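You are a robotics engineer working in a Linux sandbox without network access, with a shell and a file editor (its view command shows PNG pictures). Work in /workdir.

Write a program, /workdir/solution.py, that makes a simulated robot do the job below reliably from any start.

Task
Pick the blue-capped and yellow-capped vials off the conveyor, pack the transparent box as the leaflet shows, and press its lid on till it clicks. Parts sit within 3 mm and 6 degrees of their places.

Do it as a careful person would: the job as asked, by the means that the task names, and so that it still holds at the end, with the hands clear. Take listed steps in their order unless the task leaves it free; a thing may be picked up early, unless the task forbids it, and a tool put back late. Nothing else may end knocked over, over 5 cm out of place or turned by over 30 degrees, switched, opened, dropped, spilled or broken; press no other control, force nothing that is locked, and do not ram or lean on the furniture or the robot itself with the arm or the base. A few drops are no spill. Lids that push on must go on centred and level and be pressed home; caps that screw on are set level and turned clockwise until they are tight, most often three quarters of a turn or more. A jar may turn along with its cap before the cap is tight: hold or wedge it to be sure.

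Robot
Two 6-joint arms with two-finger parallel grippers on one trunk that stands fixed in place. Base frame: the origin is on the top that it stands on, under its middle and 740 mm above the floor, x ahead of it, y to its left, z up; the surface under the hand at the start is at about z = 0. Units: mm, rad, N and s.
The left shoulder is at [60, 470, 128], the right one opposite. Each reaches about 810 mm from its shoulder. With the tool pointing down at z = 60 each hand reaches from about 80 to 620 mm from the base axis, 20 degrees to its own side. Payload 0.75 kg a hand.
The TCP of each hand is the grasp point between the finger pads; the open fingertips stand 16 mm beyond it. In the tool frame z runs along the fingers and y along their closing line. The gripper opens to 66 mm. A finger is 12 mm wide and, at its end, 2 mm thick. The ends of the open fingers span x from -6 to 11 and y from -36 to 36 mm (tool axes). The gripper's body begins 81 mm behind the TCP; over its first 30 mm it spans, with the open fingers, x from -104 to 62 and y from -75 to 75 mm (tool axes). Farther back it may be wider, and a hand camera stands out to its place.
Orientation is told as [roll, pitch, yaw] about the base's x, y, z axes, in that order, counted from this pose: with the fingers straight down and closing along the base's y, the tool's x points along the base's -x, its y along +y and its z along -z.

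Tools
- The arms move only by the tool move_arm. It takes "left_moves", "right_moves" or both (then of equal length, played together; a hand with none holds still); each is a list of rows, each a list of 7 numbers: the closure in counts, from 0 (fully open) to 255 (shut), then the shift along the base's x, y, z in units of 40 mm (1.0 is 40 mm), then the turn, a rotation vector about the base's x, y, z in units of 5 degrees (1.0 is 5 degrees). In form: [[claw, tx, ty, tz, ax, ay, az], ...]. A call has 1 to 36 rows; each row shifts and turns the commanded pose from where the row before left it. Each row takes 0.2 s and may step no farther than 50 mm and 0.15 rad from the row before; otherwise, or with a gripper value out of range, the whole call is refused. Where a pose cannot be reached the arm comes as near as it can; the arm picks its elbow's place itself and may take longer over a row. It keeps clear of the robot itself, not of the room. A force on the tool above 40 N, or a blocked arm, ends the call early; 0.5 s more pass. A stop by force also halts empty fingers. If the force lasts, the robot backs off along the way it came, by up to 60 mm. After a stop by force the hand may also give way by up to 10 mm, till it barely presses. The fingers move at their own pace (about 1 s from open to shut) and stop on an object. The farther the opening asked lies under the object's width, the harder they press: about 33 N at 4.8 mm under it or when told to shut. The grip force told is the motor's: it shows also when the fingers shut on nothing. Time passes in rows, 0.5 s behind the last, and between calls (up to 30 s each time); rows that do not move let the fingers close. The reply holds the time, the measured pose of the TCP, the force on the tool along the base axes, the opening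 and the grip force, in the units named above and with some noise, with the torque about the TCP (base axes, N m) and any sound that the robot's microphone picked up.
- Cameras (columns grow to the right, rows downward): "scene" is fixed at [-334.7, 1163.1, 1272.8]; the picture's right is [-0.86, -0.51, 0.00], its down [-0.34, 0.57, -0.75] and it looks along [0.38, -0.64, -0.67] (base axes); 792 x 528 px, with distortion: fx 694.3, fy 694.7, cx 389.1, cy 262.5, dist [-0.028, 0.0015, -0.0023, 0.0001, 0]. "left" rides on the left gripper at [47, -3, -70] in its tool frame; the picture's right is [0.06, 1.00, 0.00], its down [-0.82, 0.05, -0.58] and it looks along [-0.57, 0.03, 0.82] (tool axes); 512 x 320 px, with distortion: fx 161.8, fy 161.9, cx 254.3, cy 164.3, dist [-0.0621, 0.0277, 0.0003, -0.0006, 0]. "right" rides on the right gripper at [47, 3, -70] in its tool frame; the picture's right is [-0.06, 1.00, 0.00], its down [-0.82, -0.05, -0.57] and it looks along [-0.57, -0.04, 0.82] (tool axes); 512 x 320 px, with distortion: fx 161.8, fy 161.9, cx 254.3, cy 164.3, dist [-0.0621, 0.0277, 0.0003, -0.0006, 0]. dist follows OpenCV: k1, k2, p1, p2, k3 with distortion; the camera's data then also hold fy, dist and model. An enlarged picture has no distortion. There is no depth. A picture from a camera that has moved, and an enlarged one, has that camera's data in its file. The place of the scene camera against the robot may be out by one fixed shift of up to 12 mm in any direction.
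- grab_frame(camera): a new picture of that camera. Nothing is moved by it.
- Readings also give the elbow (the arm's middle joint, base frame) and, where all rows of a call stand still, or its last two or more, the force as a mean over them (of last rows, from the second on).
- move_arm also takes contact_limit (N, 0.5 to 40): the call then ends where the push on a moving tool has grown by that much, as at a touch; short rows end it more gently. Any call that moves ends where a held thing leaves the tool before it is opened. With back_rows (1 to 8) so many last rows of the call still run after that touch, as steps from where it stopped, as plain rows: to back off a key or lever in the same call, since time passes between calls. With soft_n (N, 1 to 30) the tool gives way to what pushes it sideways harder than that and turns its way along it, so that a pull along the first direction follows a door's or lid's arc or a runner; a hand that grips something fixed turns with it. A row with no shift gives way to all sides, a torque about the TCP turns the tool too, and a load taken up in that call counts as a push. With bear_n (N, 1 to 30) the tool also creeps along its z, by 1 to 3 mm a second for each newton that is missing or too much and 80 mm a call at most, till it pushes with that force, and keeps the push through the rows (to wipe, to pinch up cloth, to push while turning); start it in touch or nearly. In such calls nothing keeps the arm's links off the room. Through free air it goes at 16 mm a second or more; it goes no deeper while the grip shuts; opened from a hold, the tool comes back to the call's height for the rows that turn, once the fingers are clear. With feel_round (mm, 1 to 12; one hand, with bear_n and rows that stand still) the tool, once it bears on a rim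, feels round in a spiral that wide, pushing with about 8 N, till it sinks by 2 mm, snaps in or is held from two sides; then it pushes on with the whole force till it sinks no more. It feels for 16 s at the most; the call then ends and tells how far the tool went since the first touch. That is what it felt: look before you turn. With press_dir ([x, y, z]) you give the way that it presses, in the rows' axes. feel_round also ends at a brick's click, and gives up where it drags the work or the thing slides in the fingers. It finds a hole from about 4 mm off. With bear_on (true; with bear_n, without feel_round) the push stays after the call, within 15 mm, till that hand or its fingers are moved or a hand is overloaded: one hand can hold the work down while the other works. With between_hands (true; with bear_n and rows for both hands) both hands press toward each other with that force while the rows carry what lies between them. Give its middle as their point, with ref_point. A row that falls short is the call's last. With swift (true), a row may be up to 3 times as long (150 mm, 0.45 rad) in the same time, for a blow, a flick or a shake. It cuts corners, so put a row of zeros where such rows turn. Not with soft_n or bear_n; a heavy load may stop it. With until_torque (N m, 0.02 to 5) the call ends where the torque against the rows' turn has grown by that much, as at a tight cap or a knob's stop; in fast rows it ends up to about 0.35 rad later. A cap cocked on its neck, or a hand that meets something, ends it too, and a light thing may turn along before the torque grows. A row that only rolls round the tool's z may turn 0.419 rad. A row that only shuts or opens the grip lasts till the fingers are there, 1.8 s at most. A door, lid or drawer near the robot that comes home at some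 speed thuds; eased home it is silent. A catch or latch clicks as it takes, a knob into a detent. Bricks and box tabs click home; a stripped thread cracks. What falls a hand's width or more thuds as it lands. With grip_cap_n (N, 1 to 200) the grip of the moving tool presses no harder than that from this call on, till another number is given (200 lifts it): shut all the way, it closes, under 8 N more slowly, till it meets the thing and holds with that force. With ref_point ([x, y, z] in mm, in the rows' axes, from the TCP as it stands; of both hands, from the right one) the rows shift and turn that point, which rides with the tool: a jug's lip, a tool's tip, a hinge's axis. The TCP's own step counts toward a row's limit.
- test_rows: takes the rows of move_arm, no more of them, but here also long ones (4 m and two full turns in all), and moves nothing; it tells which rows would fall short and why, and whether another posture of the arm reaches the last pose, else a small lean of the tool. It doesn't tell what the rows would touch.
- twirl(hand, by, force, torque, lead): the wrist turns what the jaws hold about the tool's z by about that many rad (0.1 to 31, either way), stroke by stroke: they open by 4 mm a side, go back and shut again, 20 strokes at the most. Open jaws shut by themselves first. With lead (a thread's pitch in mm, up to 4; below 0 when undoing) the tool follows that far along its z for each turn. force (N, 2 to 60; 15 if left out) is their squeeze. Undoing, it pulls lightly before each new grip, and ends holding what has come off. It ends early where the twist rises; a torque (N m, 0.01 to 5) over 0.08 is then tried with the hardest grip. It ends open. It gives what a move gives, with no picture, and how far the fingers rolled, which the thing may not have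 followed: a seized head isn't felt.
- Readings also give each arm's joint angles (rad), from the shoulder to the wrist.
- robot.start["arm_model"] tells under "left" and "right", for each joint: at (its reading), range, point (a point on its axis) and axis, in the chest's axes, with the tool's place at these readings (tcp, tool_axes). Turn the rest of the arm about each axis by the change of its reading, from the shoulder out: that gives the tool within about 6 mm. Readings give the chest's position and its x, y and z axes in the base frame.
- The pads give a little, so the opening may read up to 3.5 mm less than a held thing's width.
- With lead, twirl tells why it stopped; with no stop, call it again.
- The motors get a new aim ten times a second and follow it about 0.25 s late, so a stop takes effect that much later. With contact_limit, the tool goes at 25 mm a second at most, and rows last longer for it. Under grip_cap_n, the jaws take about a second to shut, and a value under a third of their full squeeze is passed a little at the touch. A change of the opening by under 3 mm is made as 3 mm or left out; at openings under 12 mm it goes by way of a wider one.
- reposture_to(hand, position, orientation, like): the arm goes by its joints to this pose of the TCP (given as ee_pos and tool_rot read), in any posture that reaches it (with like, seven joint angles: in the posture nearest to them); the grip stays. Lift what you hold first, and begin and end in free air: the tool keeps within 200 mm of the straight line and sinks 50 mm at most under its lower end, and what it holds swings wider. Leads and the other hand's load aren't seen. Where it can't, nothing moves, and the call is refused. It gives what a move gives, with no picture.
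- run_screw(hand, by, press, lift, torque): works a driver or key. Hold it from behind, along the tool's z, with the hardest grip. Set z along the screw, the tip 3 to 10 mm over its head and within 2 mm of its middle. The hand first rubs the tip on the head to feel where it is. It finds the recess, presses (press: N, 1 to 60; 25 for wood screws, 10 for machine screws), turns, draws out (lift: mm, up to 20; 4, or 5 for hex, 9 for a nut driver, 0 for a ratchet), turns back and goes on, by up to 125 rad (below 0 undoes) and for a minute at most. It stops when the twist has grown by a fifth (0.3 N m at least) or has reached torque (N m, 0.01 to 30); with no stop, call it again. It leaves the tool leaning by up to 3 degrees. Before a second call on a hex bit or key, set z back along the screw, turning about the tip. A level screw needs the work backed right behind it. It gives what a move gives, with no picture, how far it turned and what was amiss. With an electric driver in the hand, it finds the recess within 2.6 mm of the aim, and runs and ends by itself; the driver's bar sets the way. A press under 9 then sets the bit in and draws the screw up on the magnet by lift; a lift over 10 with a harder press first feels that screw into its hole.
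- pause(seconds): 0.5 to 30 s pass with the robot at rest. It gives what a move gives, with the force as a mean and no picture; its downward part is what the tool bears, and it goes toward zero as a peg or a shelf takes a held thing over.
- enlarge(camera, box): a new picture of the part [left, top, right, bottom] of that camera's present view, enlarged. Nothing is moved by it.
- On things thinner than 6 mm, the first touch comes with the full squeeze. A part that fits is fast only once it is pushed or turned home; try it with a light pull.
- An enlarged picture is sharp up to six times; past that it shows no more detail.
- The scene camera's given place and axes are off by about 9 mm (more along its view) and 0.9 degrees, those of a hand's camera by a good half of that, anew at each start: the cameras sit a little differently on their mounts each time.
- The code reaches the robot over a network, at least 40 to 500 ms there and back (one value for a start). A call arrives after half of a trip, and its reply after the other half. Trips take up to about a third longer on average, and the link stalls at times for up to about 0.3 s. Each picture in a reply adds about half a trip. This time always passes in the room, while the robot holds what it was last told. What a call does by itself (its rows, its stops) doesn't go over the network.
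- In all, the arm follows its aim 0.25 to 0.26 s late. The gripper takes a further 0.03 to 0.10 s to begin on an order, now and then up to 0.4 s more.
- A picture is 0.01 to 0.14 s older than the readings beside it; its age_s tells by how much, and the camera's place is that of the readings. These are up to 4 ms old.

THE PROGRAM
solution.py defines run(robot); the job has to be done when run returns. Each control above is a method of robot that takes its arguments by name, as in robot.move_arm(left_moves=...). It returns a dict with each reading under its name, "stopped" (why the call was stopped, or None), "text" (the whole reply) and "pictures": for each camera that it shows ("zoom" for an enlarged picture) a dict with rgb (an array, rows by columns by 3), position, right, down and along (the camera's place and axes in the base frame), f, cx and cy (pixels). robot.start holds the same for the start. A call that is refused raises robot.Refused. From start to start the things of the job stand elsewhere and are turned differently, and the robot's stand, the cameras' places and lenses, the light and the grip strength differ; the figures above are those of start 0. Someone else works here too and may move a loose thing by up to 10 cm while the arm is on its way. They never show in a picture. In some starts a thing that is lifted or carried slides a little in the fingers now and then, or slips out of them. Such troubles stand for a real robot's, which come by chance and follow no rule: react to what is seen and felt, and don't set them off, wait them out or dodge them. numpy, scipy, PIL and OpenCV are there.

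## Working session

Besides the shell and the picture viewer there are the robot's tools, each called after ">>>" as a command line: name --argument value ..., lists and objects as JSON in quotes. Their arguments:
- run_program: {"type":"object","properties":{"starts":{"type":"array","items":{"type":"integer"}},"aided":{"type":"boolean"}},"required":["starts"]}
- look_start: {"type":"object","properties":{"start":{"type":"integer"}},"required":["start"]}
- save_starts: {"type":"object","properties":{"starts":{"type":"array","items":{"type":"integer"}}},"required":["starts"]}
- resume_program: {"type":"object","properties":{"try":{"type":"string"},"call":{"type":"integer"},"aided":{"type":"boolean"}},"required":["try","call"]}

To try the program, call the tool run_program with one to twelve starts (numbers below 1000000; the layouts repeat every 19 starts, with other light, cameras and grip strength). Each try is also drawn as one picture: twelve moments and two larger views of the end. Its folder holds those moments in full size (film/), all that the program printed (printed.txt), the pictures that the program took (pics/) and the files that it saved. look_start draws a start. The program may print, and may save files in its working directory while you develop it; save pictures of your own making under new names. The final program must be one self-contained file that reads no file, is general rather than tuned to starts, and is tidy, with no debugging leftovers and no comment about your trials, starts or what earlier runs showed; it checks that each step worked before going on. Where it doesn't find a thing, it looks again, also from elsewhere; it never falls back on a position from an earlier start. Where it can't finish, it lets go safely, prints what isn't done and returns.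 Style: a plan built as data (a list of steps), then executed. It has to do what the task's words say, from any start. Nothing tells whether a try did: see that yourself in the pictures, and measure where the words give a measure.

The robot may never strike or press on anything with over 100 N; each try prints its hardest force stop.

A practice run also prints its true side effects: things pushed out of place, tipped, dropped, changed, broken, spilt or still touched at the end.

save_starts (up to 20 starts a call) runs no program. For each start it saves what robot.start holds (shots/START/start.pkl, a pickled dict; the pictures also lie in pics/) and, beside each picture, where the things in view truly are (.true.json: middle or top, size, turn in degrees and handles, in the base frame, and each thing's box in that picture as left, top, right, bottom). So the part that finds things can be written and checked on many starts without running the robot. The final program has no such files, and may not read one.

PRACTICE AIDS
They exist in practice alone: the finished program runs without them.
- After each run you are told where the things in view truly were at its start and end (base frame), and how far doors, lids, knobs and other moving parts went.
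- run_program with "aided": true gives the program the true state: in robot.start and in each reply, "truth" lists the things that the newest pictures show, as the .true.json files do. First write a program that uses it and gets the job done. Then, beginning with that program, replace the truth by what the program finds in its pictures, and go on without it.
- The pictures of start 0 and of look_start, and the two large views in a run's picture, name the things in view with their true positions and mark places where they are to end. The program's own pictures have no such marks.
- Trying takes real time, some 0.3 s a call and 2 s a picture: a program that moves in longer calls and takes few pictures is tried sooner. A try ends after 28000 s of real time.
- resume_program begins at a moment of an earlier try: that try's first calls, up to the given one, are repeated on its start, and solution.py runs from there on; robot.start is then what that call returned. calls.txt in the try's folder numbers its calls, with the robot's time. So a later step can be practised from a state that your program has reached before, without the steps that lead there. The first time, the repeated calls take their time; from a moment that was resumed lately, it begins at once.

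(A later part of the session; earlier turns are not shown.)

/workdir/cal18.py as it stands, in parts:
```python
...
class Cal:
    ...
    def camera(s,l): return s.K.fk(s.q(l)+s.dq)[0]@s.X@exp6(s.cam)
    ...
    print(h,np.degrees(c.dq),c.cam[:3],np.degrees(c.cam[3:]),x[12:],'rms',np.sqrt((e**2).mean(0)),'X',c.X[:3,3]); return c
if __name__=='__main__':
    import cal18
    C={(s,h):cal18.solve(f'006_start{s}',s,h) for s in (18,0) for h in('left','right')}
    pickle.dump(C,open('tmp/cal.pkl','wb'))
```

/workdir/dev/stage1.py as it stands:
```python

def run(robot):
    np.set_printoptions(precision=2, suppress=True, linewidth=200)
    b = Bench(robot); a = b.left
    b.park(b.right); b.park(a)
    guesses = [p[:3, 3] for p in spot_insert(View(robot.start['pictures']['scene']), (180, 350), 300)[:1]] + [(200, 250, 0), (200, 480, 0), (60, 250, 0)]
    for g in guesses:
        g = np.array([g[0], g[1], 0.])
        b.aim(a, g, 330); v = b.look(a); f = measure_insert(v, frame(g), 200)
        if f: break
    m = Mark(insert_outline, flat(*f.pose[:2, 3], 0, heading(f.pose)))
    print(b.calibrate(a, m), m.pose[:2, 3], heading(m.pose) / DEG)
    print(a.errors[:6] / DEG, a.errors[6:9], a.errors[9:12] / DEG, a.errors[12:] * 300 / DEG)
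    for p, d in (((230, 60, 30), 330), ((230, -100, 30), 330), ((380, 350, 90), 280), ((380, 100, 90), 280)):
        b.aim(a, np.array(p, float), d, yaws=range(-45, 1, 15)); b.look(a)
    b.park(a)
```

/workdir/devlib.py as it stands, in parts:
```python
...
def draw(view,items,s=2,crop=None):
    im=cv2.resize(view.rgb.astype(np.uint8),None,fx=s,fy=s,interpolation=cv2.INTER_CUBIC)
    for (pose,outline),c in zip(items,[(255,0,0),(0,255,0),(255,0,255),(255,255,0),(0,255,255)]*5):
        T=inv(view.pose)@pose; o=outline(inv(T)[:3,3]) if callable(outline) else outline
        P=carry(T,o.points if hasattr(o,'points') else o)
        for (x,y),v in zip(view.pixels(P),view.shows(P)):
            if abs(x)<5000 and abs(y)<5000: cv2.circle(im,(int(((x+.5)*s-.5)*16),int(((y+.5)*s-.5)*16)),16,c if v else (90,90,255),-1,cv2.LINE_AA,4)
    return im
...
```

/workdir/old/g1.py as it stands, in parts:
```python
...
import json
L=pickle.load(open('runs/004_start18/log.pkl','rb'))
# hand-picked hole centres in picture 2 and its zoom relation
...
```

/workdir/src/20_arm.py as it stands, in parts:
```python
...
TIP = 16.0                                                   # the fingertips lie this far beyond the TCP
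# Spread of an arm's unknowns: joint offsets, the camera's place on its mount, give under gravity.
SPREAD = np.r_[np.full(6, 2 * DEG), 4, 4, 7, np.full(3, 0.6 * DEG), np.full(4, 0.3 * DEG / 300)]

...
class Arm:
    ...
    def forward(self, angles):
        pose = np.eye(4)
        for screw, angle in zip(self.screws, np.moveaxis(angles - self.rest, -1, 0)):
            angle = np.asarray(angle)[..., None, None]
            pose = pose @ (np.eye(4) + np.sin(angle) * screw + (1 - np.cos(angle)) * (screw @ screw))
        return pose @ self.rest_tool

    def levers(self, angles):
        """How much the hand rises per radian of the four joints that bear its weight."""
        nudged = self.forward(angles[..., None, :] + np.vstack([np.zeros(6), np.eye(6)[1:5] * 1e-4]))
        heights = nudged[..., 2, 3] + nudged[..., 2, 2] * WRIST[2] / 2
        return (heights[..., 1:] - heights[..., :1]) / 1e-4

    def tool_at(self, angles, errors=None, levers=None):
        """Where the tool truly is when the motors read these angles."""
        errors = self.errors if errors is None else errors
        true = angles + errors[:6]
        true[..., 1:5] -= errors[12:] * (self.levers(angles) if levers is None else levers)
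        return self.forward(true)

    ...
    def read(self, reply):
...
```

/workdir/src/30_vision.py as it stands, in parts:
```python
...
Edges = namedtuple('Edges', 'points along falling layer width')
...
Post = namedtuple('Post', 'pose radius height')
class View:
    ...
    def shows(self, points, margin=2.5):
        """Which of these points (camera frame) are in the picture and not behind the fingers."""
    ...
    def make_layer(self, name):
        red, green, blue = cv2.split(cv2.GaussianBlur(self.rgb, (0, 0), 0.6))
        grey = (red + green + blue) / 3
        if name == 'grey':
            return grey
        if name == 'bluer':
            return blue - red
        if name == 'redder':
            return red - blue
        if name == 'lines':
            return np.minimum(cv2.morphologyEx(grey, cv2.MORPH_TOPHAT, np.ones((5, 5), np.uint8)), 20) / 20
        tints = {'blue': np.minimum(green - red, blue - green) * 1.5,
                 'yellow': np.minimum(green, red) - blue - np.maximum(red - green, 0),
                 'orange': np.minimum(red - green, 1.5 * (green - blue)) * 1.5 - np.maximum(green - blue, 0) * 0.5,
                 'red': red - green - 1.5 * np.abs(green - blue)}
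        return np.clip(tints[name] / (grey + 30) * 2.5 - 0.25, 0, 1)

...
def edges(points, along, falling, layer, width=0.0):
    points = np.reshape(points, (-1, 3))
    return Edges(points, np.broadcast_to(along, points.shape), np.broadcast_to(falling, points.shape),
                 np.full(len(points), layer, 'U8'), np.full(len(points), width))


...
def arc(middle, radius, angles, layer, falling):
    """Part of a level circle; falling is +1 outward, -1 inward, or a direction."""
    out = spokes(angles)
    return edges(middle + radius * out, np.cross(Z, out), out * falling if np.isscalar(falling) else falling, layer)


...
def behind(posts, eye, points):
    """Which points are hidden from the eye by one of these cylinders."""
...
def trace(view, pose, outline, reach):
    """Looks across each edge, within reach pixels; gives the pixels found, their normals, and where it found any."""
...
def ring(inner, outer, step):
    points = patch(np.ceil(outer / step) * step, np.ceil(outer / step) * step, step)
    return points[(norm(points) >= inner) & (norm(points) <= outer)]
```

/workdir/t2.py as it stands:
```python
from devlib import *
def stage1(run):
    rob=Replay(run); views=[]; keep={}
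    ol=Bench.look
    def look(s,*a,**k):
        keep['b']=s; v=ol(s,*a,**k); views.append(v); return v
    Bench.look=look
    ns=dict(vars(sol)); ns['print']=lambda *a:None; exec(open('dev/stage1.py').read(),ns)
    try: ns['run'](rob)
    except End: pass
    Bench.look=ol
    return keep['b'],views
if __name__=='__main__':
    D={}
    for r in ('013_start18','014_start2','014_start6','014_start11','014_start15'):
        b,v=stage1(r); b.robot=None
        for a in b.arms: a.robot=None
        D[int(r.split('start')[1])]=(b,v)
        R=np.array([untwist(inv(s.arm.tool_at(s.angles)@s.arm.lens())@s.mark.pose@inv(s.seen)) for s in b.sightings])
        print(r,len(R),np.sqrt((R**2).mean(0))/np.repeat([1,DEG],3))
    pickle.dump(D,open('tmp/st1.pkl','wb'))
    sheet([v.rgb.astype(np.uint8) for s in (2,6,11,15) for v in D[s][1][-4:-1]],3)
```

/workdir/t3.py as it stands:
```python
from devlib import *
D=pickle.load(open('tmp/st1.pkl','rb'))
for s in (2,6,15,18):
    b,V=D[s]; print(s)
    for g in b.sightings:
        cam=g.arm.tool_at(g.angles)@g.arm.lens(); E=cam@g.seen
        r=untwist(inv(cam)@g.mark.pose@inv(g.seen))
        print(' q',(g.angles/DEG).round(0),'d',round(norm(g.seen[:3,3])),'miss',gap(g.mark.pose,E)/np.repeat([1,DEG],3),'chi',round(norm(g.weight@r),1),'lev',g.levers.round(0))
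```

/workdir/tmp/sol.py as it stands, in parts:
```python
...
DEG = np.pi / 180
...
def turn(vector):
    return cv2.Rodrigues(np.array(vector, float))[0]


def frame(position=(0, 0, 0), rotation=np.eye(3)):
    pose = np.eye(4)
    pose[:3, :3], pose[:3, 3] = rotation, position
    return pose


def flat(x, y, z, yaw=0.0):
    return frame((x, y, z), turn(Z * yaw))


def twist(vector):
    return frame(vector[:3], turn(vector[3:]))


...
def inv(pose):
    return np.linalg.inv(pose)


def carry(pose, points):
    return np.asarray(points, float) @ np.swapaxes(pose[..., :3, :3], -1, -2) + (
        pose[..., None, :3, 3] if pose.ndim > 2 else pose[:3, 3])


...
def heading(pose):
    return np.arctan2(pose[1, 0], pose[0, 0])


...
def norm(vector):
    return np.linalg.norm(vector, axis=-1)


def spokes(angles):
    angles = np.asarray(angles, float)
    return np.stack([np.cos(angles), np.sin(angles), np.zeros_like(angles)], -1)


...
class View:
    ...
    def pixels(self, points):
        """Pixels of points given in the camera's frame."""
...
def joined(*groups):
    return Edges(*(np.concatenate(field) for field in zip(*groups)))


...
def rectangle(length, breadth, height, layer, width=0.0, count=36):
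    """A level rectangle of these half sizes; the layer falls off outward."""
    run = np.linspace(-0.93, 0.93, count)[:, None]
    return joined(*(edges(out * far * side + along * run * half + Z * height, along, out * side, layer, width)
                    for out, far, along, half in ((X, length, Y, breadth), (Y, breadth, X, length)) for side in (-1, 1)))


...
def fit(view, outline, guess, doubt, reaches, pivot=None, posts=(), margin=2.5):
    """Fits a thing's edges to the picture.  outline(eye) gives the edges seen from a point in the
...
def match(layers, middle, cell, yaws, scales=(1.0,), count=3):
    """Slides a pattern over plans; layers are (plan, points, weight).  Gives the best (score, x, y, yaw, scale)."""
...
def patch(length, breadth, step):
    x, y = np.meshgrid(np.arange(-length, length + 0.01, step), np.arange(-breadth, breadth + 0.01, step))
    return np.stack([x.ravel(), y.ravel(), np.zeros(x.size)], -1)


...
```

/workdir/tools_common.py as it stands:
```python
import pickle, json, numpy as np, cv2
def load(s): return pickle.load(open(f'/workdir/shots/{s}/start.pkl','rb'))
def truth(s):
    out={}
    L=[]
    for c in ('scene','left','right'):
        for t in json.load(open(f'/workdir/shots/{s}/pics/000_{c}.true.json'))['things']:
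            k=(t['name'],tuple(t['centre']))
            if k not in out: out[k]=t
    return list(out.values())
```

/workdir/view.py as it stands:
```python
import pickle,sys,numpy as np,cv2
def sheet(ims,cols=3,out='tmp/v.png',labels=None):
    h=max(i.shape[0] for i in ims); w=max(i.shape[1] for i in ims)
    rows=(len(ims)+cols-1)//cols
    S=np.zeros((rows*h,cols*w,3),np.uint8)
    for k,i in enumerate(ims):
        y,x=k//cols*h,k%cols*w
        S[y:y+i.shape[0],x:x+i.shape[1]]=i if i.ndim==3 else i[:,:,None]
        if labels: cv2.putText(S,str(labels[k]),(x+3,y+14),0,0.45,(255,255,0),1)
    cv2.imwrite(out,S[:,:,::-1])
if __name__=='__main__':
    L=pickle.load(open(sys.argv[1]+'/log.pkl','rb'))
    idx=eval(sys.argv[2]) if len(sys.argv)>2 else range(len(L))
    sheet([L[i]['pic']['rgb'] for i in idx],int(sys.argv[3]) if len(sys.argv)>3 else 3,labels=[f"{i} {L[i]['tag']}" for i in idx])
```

```bash
cd /workdir; python3 - <<'E'
import re
p='src/20_arm.py'; s=open(p).read()
s=s.replace("""# Spread of an arm's unknowns: joint offsets, the camera's place on its mount, give under gravity.
SPREAD = np.r_[np.full(6, 2 * DEG), 4, 4, 7, np.full(3, 0.6 * DEG), np.full(4, 0.3 * DEG / 300)]""",
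"""# Spread of an arm's unknowns: joint offsets, camera mount, give under gravity, footing on the bench.
SPREAD = np.r_[np.full(6, 2 * DEG), 4, 4, 7, np.full(3, 0.6 * DEG), np.full(4, 0.3 * DEG / 300),
               2, 2, 2, 0.5 * DEG, 0.5 * DEG]""")
s=s.replace("""errors[12:] * (self.levers(angles) if levers is None else levers)
        return self.forward(true)""","""errors[12:16] * (self.levers(angles) if levers is None else levers)
        foot = self.shoulder * [1, 1, 0]
        return frame(foot + errors[16:19], turn([*errors[19:21], 0])) @ frame(-foot) @ self.forward(true)""")
open(p,'w').write(s)
E
cat >> t3.py <<'E'
for s,(b,V) in D.items():
    a=b.left; print(s,a.errors[:6] / DEG, a.errors[6:9], a.errors[9:12] / DEG, a.errors[12:16] * 300 / DEG,a.errors[16:19],a.errors[19:]/DEG)
E
python3 t2.py; python3 t3.py | cut -c1-100 | awk 'NR<=20'; python3 t3.py | tail -5
```

```text
013_start18 9 [0.37 0.5  0.15 0.09 0.05 0.04]
014_start2 9 [0.65 0.81 0.36 0.12 0.08 0.06]
014_start6 9 [0.69 0.78 0.2  0.15 0.13 0.07]
014_start11 9 [0.25 0.42 0.19 0.08 0.03 0.04]
014_start15 9 [0.39 0.92 0.45 0.15 0.05 0.08]
2
 q [ 66. -18. 122.   7.  63. -27.] d 238 miss [ 0.25  0.32 -0.19  0.07  0.06  0.08] chi 1.6 lev [-27
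 q [  41.   24.   74.   28.  111. -135.] d 296 miss [-0.11  0.24  0.16 -0.03 -0.04 -0.05] chi 1.3 le
 q [ 111.   -8.   89.  -25.  102. -132.] d 406 miss [-0.27 -0.33  0.14  0.2  -0.02  0.06] chi 1.4 le
 q [  0. -14. 114.  38.  99. -95.] d 380 miss [-0.14 -0.22  0.55  0.05 -0.01 -0.  ] chi 1.7 lev [-25
 q [ 70.  22.  66.   4. 109. -80.] d 301 miss [-0.02  0.14  0.19 -0.05  0.11 -0.04] chi 0.9 lev [-43
 q [100. -40. 112. -17.  88.  95.] d 399 miss [0.94 0.32 0.75 0.09 0.09 0.06] chi 2.8 lev [-172. -31
 q [ 34.  -4.  86.  24. 104. 127.] d 393 miss [ 0.18 -0.19 -0.06 -0.14  0.12  0.  ] chi 1.0 lev [-32
 q [ 68.  20.  80.   2. 102. 131.] d 247 miss [ 0.09 -0.33 -0.14 -0.24  0.11 -0.02] chi 1.4 lev [-41
 q [120.   2. 109. -37.  91. 148.] d 296 miss [-0.47  0.16 -0.64 -0.06  0.08  0.03] chi 2.4 lev [-32
6
 q [ 86. -21. 112.  -0.  90.  -4.] d 306 miss [ 0.21  0.21 -0.16 -0.05  0.06  0.04] chi 1.2 lev [-24
 q [  56.   21.   84.   18.  115. -129.] d 312 miss [-0.13  0.1  -0.01  0.12 -0.08 -0.05] chi 1.1 le
 q [ 109.  -10.  118.  -15.   87. -132.] d 251 miss [ 0.19  0.16 -0.45  0.39 -0.11  0.02] chi 1.4 le
 q [ -20.  -29.  126.   26.  115. -116.] d 384 miss [ 0.07 -0.13 -0.07 -0.09 -0.03  0.03] chi 0.7 le
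 q [ 52. -25.  99.  13. 107. -98.] d 404 miss [ 0.16  0.02  0.25  0.01 -0.08  0.01] chi 0.7 lev [-21
 q [117. -14. 123. -26.  83.  60.] d 237 miss [-0.39  0.01  0.33  0.15  0.33 -0.02] chi 1.5 lev [-25
 q [ 75.  -1. 108.   1.  92.  99.] d 254 miss [-0.12 -0.22 -0.12  0.    0.04  0.05] chi 0.9 lev [-30
 q [ 31. -26. 105.  21. 109. 120.] d 409 miss [ 0.04  0.2   0.38 -0.14 -0.12  0.05] chi 1.2 lev [-20
 q [109.  -6.  83. -13. 114. 130.] d 406 miss [ 0.32  0.04  0.56  0.11  0.01 -0.01] chi 1.6 lev [-29
18 [ 0.   -0.13 -0.18 -1.28 -0.81 -1.13] [-1.39 -0.84  6.76] [-0.47 -0.05  0.12] [-0.05 -0.06 -0.05 -0.06] [-0.    0.    0.19] [0.1  0.22]
2 [-0.   -1.23  0.19 -0.55  3.27 -0.8 ] [2.31 4.24 0.39] [0.22 0.2  0.18] [ 0.17 -0.04  0.13 -0.2 ] [ 0.   -0.    0.31] [0.18 0.9 ]
6 [ 0.   -0.52 -0.22  2.77  1.34  4.75] [-2.74  0.01 -6.06] [ 0.12  0.   -0.45] [ 0.05 -0.1  -0.   -0.11] [ 0.    0.   -0.06] [-0.1   0.58]
11 [ 0.   -0.05  0.08  1.59 -0.59  2.79] [  4.37  -1.55 -12.27] [-0.35  0.35 -0.17] [-0.04 -0.06 -0.01  0.05] [-0.    0.    0.69] [-0.11  0.13]
15 [-0.    0.24 -0.11  3.45  0.37 -0.98] [ 2.3  -0.01 -3.06] [-0.06 -0.33 -0.18] [-0.03 -0.22  0.12 -0.06] [-0.   -0.    0.31] [-0.16 -0.07]
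```

```bash
cd /workdir; cat > t4.py <<'E'
from devlib import *
import cal18
C=pickle.load(open('tmp/cal.pkl','rb'))
class V2(View):
    @property
    def pose(s): return s.fixed
def oldview(l,start=18):
    v=V2(l['pic']); v.fixed=C[start,l['cam']].camera(l); return v
def ortho(v,mid,z,reach=(110,150),cell=0.4):
    x,y=np.meshgrid(mid[0]-np.arange(-reach[0],reach[0],cell),mid[1]-np.arange(-reach[1],reach[1],cell),indexing='ij')
    u=v.pixels(carry(inv(v.pose),np.stack([x,y,np.full_like(x,z)],-1))).astype(np.float32)
    im=cv2.remap(v.rgb.astype(np.uint8),u,None,cv2.INTER_CUBIC)
    for k in range(-100,101,20): cv2.putText(im,str(k),(2,int((reach[0]-k)/cell)+4),0,.4,(255,0,0)); cv2.line(im,(30,int((reach[0]-k)/cell)),(45,int((reach[0]-k)/cell)),(255,0,0))
    for k in range(-140,141,20): cv2.putText(im,str(k),(int((reach[1]-k)/cell)-10,12),0,.4,(255,0,0)); cv2.line(im,(int((reach[1]-k)/cell),15),(int((reach[1]-k)/cell),30),(255,0,0))
    return im
if __name__=='__main__':
    A=pickle.load(open('runs/004_start18/log.pkl','rb')); B=pickle.load(open('runs/009_start18/log.pkl','rb'))
    sheet([ortho(oldview(A[8]),(275,-25),0),ortho(oldview(A[8]),(275,-25),61),ortho(oldview(B[1]),(267,-340),10,(110,150)),ortho(oldview(B[1]),(267,-340),31,(110,150))],2)
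E
python3 t4.py
```

```text
(no output)
```

View /workdir/tmp/v.png

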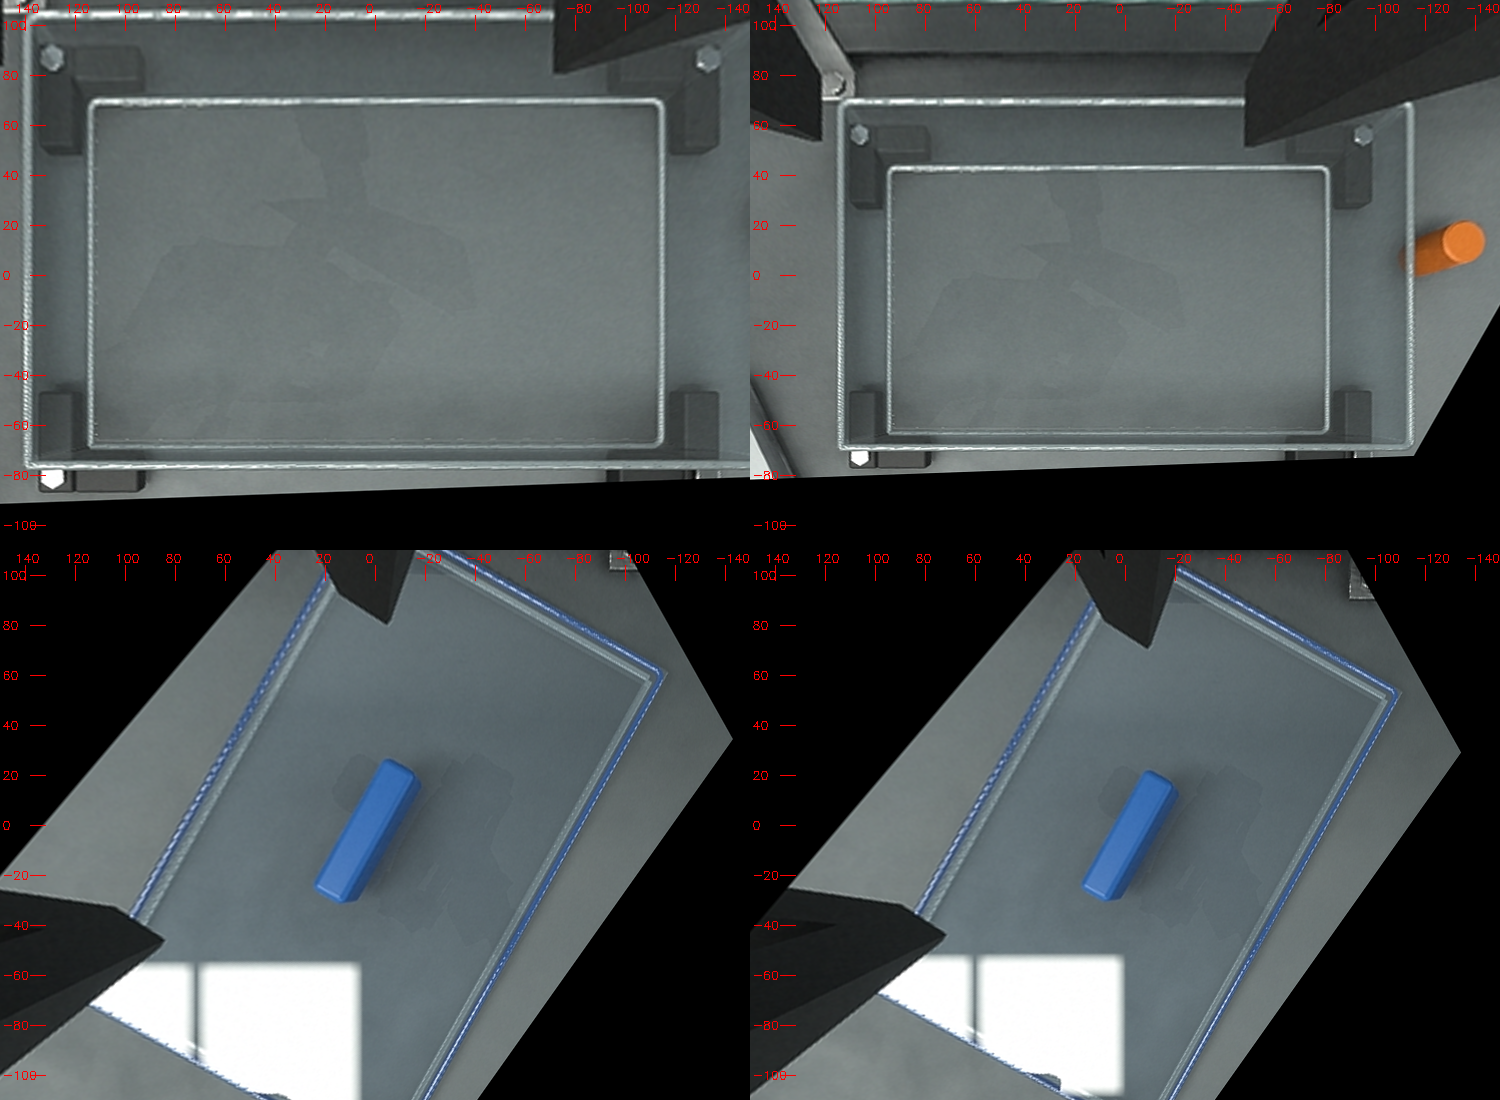

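```bash
cd /workdir; cat >> src/40_parts.py <<'E'

BOX_RIM, BOX_FOOT = (114.5, 69.4, 60.5), (112.7, 67.9, 2.3)        # the bright lines along its edges


def box_outline(eye):
    return joined(rectangle(*BOX_RIM, 'grey', 3.0), rectangle(*BOX_FOOT, 'grey', 2.5))


def spot_box(view, middle, reach):
    """Likely poses of the box: two bright rectangles, one above the other, between four black corner blocks."""
    def plan(name, height):
        values, shown = view.plan(name, middle, reach + 150, height, 3.0)
        return values * shown

    rim, foot = (plan('lines', size[2]) for size in (BOX_RIM, BOX_FOOT))
    grey, shown = view.plan('grey', middle, reach + 150, 8.0, 3.0)
    dark = np.clip(1 - grey / np.median(grey[shown]), -0.1, 0.4) / 0.4 * shown if shown.any() else 0 * grey
    blocks = np.vstack([(points + place) * [i, j, 0] for i in (-1, 1) for j in (-1, 1)
                        for points, place in ((patch(3, 12, 3), (124, 62, 0)), (patch(9, 3, 3), (104, 79, 0)))])
    sides = rectangle(124, 79, 0, '').points
    layers = [(rim, rectangle(*BOX_RIM, '').points, 1.0), (foot, rectangle(*BOX_FOOT, '').points, 1.0),
              (foot, patch(100, 55, 5), -1.0), (dark, blocks, 0.7),
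              (dark, sides[(np.abs(sides[:, 0]) < 80) | (np.abs(sides[:, 1]) < 35)], -0.7)]
    return [(score, flat(x, y, 0, yaw)) for score, x, y, yaw, _ in match(layers, middle, 3.0, np.arange(0, 180, 2) * DEG)]

E
cat > t5.py <<'E'
from devlib import *
D=pickle.load(open('tmp/st1.pkl','rb')); ims=[]
for s,(b,V) in D.items():
    red=[t for t in truth(s) if 'red' in t['name']][0]['centre']; print(s,red[0]-159,red[1]+59)
    for v in V[-4:]:
        t=time.time(); c=spot_box(v,(230,0),230); t=time.time()-t
        F=[fit(v,box_outline,p,(3,.8),[4,3,2,2],pivot=p) for _,p in c[:2]]
        print('  ',[(round(sc,2),p[:2,3].tolist(),round(heading(p)/DEG)) for sc,p in c],[(f.pose[:3,3].round(1).tolist(),round(f.share,2),f.count) for f in F],round(t,1))
    ims.append(draw(V[-4],[(spot_box(V[-4],(230,0),230)[0][1],box_outline)],1))
E
python3 t5.py | sed 's/np.float64//g'
```

```text
18 275.0 -25.0
   [((1.59), [281.0, -21.0], 90), ((0.76), [323.0, -21.0], 90), ((0.76), [236.0, 24.0], 0)] [([282.1, -22.1, 1.4], (0.75), 186), ([322.4, -21.8, 1.5], (0.52), 142)] 2.4
   [((1.57), [281.0, -21.0], 90), ((0.75), [323.0, -21.0], 90), ((0.75), [236.0, 24.0], 0)] [([282.1, -22.2, 1.5], (0.75), 186), ([322.3, -21.7, 1.8], (0.52), 141)] 2.3
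   [((0.8), [284.0, -21.0], 90), ((0.66), [344.0, 249.0], 90), ((0.65), [299.0, 222.0], 4)] [([283.5, -21.1, 1.8], (0.77), 105), ([342.5, 249.5, -0.4], (0.29), 77)] 1.9
   [((1.29), [284.0, -24.0], 90), ((1.0), [329.0, -69.0], 0), ((0.76), [326.0, -33.0], 2)] [([282.6, -22.4, 1.7], (0.92), 200), ([327.6, -68.2, 0.5], (0.55), 143)] 2.2
2 275.0 -125.0
   [((0.89), [266.0, -123.0], 90), ((0.61), [311.0, -81.0], 178), ((0.57), [305.0, -111.0], 0)] [([265.8, -124.3, 1.2], (0.7), 108), ([310.2, -82.1, -1.8], (0.39), 86)] 2.8
   [((0.87), [266.0, -123.0], 90), ((0.59), [308.0, -81.0], 178), ((0.55), [326.0, 75.0], 90)] [([265.9, -124.3, 1.2], (0.69), 107), ([309.8, -82.0, -1.5], (0.39), 87)] 2.2
   [((0.6), [281.0, 186.0], 178), ((0.58), [326.0, 258.0], 90), ((0.54), [281.0, 264.0], 178)] [([280.9, 185.6, 0.7], (0.23), 38), ([326.7, 258.0, 0.4], (0.14), 32)] 2.4
   [((0.86), [266.0, -123.0], 90), ((0.76), [287.0, 15.0], 0), ((0.62), [308.0, 15.0], 0)] [([267.4, -123.0, 1.7], (0.57), 98), ([283.8, 14.1, -0.5], (0.3), 60)] 1.9
6 175.0 -25.0
   [((0.94), [209.0, -72.0], 0), ((0.93), [164.0, -30.0], 88), ((0.77), [209.0, -27.0], 178)] [([209.8, -72.8, 1.8], (0.53), 128), ([165.5, -28.3, 1.4], (0.81), 180)] 2.1
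   [((1.11), [167.0, -30.0], 88), ((0.82), [197.0, -213.0], 0), ((0.8), [218.0, -213.0], 0)] [([165.6, -28.7, 1.5], (1.0), 154), ([198.9, -213.9, -0.2], (0.26), 69)] 1.7
   [((0.81), [473.0, 279.0], 0), ((0.81), [473.0, 261.0], 0), ((0.8), [470.0, 171.0], 0)] [([472.1, 279.0, -0.0], (0.28), 72), ([471.8, 261.0, -0.0], (0.3), 72)] 1.7
   [((0.76), [182.0, -75.0], 0), ((0.72), [467.0, -42.0], 178), ((0.68), [164.0, -30.0], 88)] [([182.0, -74.4, -0.0], (0.46), 78), ([467.5, -42.2, 0.1], (0.21), 56)] 2.0
11 275.0 25.0
   [((2.04), [272.0, 24.0], 90), ((0.96), [314.0, 24.0], 90), ((0.92), [317.0, 69.0], 0)] [([272.6, 23.0, 1.2], (0.75), 210), ([312.3, 23.1, 2.2], (0.5), 138)] 2.3
   [((1.29), [275.0, 24.0], 88), ((0.71), [227.0, -21.0], 178), ((0.68), [320.0, -24.0], 178)] [([272.6, 23.2, 2.2], (0.95), 185), ([227.6, -21.6, 0.9], (0.63), 116)] 2.3
   [((0.79), [275.0, 21.0], 90), ((0.72), [338.0, 249.0], 88), ((0.7), [338.0, 204.0], 88)] [([274.0, 21.1, -0.5], (0.77), 115), ([336.7, 249.7, -0.2], (0.36), 94)] 2.4
   [((1.29), [272.0, 21.0], 90), ((1.0), [317.0, -24.0], 0), ((0.73), [317.0, 27.0], 0)] [([273.0, 22.6, 1.4], (0.97), 187), ([316.6, -25.6, -2.2], (0.51), 134)] 2.4
15 275.0 125.0
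   [((1.6), [269.0, 120.0], 88), ((0.89), [266.0, 93.0], 88), ((0.87), [311.0, 75.0], 0)] [([267.0, 119.5, 2.0], (0.88), 225), ([266.9, 92.4, 0.9], (0.46), 128)] 2.0
   [((1.63), [269.0, 120.0], 88), ((0.91), [266.0, 93.0], 88), ((0.87), [311.0, 75.0], 0)] [([266.9, 119.5, 2.0], (0.88), 225), ([266.8, 92.4, 0.9], (0.46), 128)] 1.7
   [((1.06), [269.0, 120.0], 90), ((0.78), [329.0, 117.0], 88), ((0.73), [221.0, 75.0], 0)] [([267.7, 119.1, 0.3], (0.89), 148), ([328.0, 117.7, -0.4], (0.46), 129)] 1.7
   [((0.91), [269.0, 117.0], 88), ((0.74), [221.0, 75.0], 178), ((0.72), [308.0, 72.0], 178)] [([267.7, 118.6, 1.2], (1.0), 126), ([221.8, 74.9, 1.4], (0.94), 115)] 1.7
```

```bash
cd /workdir; cat >> src/40_parts.py <<'E'

LID_RIM, LID_PLATE, LID_TOP = (114.5, 69.5, 9.5), 11.0, 31.0
HANDLE = (26.0, 7.0, 30.3)                                          # half sizes and height, less its rounding


def lid_outline(eye):
    top, foot = rectangle(*HANDLE, 'bluer', count=14), rectangle(*HANDLE[:2], LID_PLATE, 'bluer', count=14)
    facing = np.sum((eye - top.points) * top.falling, 1) > 0
    return joined(rectangle(*LID_RIM, 'bluer', 2.5), Edges(*(field[~facing] for field in top)),
                  Edges(*(field[facing] for field in foot)))


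def spot_lid(view, middle, reach, floor=0.0):
    """Likely poses of the lid: a blue bar in the middle of a blue rectangle."""
    handle, shown = view.plan('blue', middle, reach + 140, floor + LID_TOP - 3, 3.0)
    rim, rim_shown = view.plan('blue lines', middle, reach + 140, floor + LID_RIM[2], 3.0)
    layers = [(handle * shown, patch(21, 3, 3), 1.0), (handle * shown, ring(45, 60, 3), -2.0),
              (rim * rim_shown, rectangle(*LID_RIM, '').points, 1.5), (rim * rim_shown, ring(40, 60, 3), -1.5)]
    return [flat(x, y, floor, yaw) for score, x, y, yaw, _ in match(layers, middle, 3.0, np.arange(0, 180, 2) * DEG)
            if score > 0.6]


@dataclass(frozen=True)
class Kind:
    """A sort of round part."""
    name: str
    colour: str
    height: float
    radius: float
    top_radius: float
    depth: float                # how far below its top the fingertips go

    def outline(self, eye):
        layer = 'bluer' if self.colour == 'blue' else 'redder'
        towards = np.arctan2(eye[1], eye[0])
        half = np.arccos(min(1.0, self.radius / (norm(eye[:2]) + 1e-9)))
        angles = np.linspace(-np.pi, np.pi, 72, endpoint=False)
        near, far = towards + angles[np.abs(angles) < half - 0.1], towards + angles[np.abs(angles) >= half]
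        if self is DESICCANT:
            sides = [edges(self.radius * out + np.linspace(3, 29, 14)[:, None] * Z, Z, out, layer)
                     for out in spokes([towards - half, towards + half]) if half > 0]
            return joined(arc(Z * CAN[0], CAN[1], far, layer, 1), arc(Z * CAN[2], CAN[3], near, layer, 1), *sides)
        band = joined(arc(Z * VIAL[4], VIAL[6], near, layer, Z), arc(Z * VIAL[5], VIAL[6], near, layer, -Z))
        clear = ~behind([Post(frame(Z * 39), self.top_radius + 1.5, 9)], eye, band.points)
        return joined(arc(Z * VIAL[0], VIAL[1], far, layer, 1), arc(Z * VIAL[2], VIAL[3], near, layer, 1),
                      Edges(*(field[clear] for field in band)))

    def spot(self, view, middle, reach, floor, count=3):
        """Likely places of such parts standing at this height."""
        plan, shown = view.plan(self.colour, middle, reach + 25, floor + self.height - 1, 2.0)
        layers = [(plan * shown, ring(0, self.top_radius - 2, 2), 1.0), (plan * shown, ring(16, 20, 2), -0.7)]
        return [np.array([x, y, floor]) for score, x, y, _, _ in match(layers, middle, 2.0, [0.0], count=count)
                if score > 0.4 and norm(np.subtract((x, y), middle[:2])) < reach * 1.42]


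VIAL = (47.6, 11.05, 43.4, 11.15, 28.0, 22.0, 12.15)
CAN = (31.3, 9.4, 0.6, 9.5)
YELLOW, BLUE, RED = (Kind(f'{colour}-capped vial', colour, 48.0, 12.0, 11.15, 12.0) for colour in ('yellow', 'blue', 'red'))
DESICCANT = Kind('desiccant', 'orange', 32.0, 9.7, 9.7, 11.0)

E
python3 - <<'E'
p='/workdir/src/30_vision.py'; s=open(p).read()
s=s.replace("""        if name == 'lines':
            return np.minimum(cv2.morphologyEx(grey, cv2.MORPH_TOPHAT, np.ones((5, 5), np.uint8)), 20) / 20
""","""        if name in ('lines', 'blue lines'):
            source = grey if name == 'lines' else blue - red
            return np.minimum(cv2.morphologyEx(source, cv2.MORPH_TOPHAT, np.ones((5, 5), np.uint8)), 20) / 20
""")
open(p,'w').write(s)
E
cat > shape.py <<'E'
from devlib import *
def shapefit(items,setp,p0,sig,rounds=5,camsig=(0.3,0.08),reaches=(4,3,2,2,2),free=(1,1,0,0,0,1),margin=2.5):
    """items: list of (view, pose id); poses dict; returns params"""
    views,ids,poses,outline=items; keys=list(poses); p=np.array(p0,float); n=len(p); free=np.array(free,float)
    x=np.r_[p,np.zeros(6*len(keys)),np.zeros(6*len(views))]; cams=[v.pose for v in views]
    def T(x,i):
        k=keys.index(ids[i]); return twist(x[n+6*len(keys)+6*i:][:6]*np.repeat([camsig[0],camsig[1]*DEG],3))@inv(cams[i])@poses[ids[i]]@twist(x[n+6*k:][:6]*free*np.repeat([1,DEG],3))
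    for reach in reaches:
        setp(x[:n]); obs=[]
        for i,v in enumerate(views):
            t=T(x,i); eye=inv(t)[:3,3]; o=outline(eye); u,a,f=trace(v,t,o,reach); f&=v.shows(carry(t,o.points),margin); obs.append((eye,u,a,f))
        def res(x):
            setp(x[:n]); R=[]
            for i,(v,(eye,u,a,f)) in enumerate(zip(views,obs)):
                o=outline(eye)
                if len(o.points)!=len(u): R.append(np.zeros(f.sum())); continue
                R.append(((v.pixels(carry(T(x,i),o.points))-u)*a).sum(1)[f]/0.5)
            return np.r_[np.concatenate(R),(x[:n]-p0)/sig,x[n:n+6*len(keys)]*.02,x[n+6*len(keys):]*1.0]
        r=least_squares(res,x,loss='cauchy',max_nfev=12,diff_step=None,x_scale=1.0); x=r.x
    setp(x[:n]); print('shape',x[:n],'median res px',np.median(abs(r.fun))*0.5,'poses',x[n:n+6*len(keys)].reshape(-1,6)*free)
    return x[:n],[cams[i]@T(x,i) for i in range(len(views))]
E
cat > t6.py <<'E'
from shape import *
from t4 import oldview
A=pickle.load(open('runs/004_start18/log.pkl','rb')); B=pickle.load(open('runs/009_start18/log.pkl','rb')); C=pickle.load(open('runs/005_start18/log.pkl','rb'))
V=[oldview(l) for l in B[:6]+A[19:23]+C[5:7]]
print([ (p[:2,3],heading(p)/DEG) for v in V[:3] for p in spot_lid(v,(200,-300),200)])
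def setp(p): sol.LID_RIM=tuple(p[:3]); sol.HANDLE=tuple(p[3:6]); sol.LID_PLATE=p[6]
p,P=shapefit((V,[0]*len(V),{0:flat(267,-340,0,151*DEG)},sol.lid_outline),setp,[114.5,69.5,9.5,26,7,30.3,11],2,camsig=(0.7,0.2),reaches=(8,5,3,2,2))
sheet([draw(V[i],[(P[i],sol.lid_outline)],1.5) for i in (1,4,5,10)],2)
E
python3 t6.py
```

```text
[(array([ 263., -339.]), np.float64(152.0)), (array([524., -24.]), np.float64(68.0)), (array([ 518., -225.]), np.float64(54.0)), (array([ 263., -339.]), np.float64(152.0)), (array([ 266., -342.]), np.float64(152.0)), (array([530.,  -9.]), np.float64(84.0)), (array([ 518., -219.]), np.float64(90.0))]
shape [113.83  68.9    7.7   27.29   6.53  29.71  10.88] median res px 0.09420299705915854 poses [[ 4.84  3.29  0.   -0.    0.   -0.33]]
```

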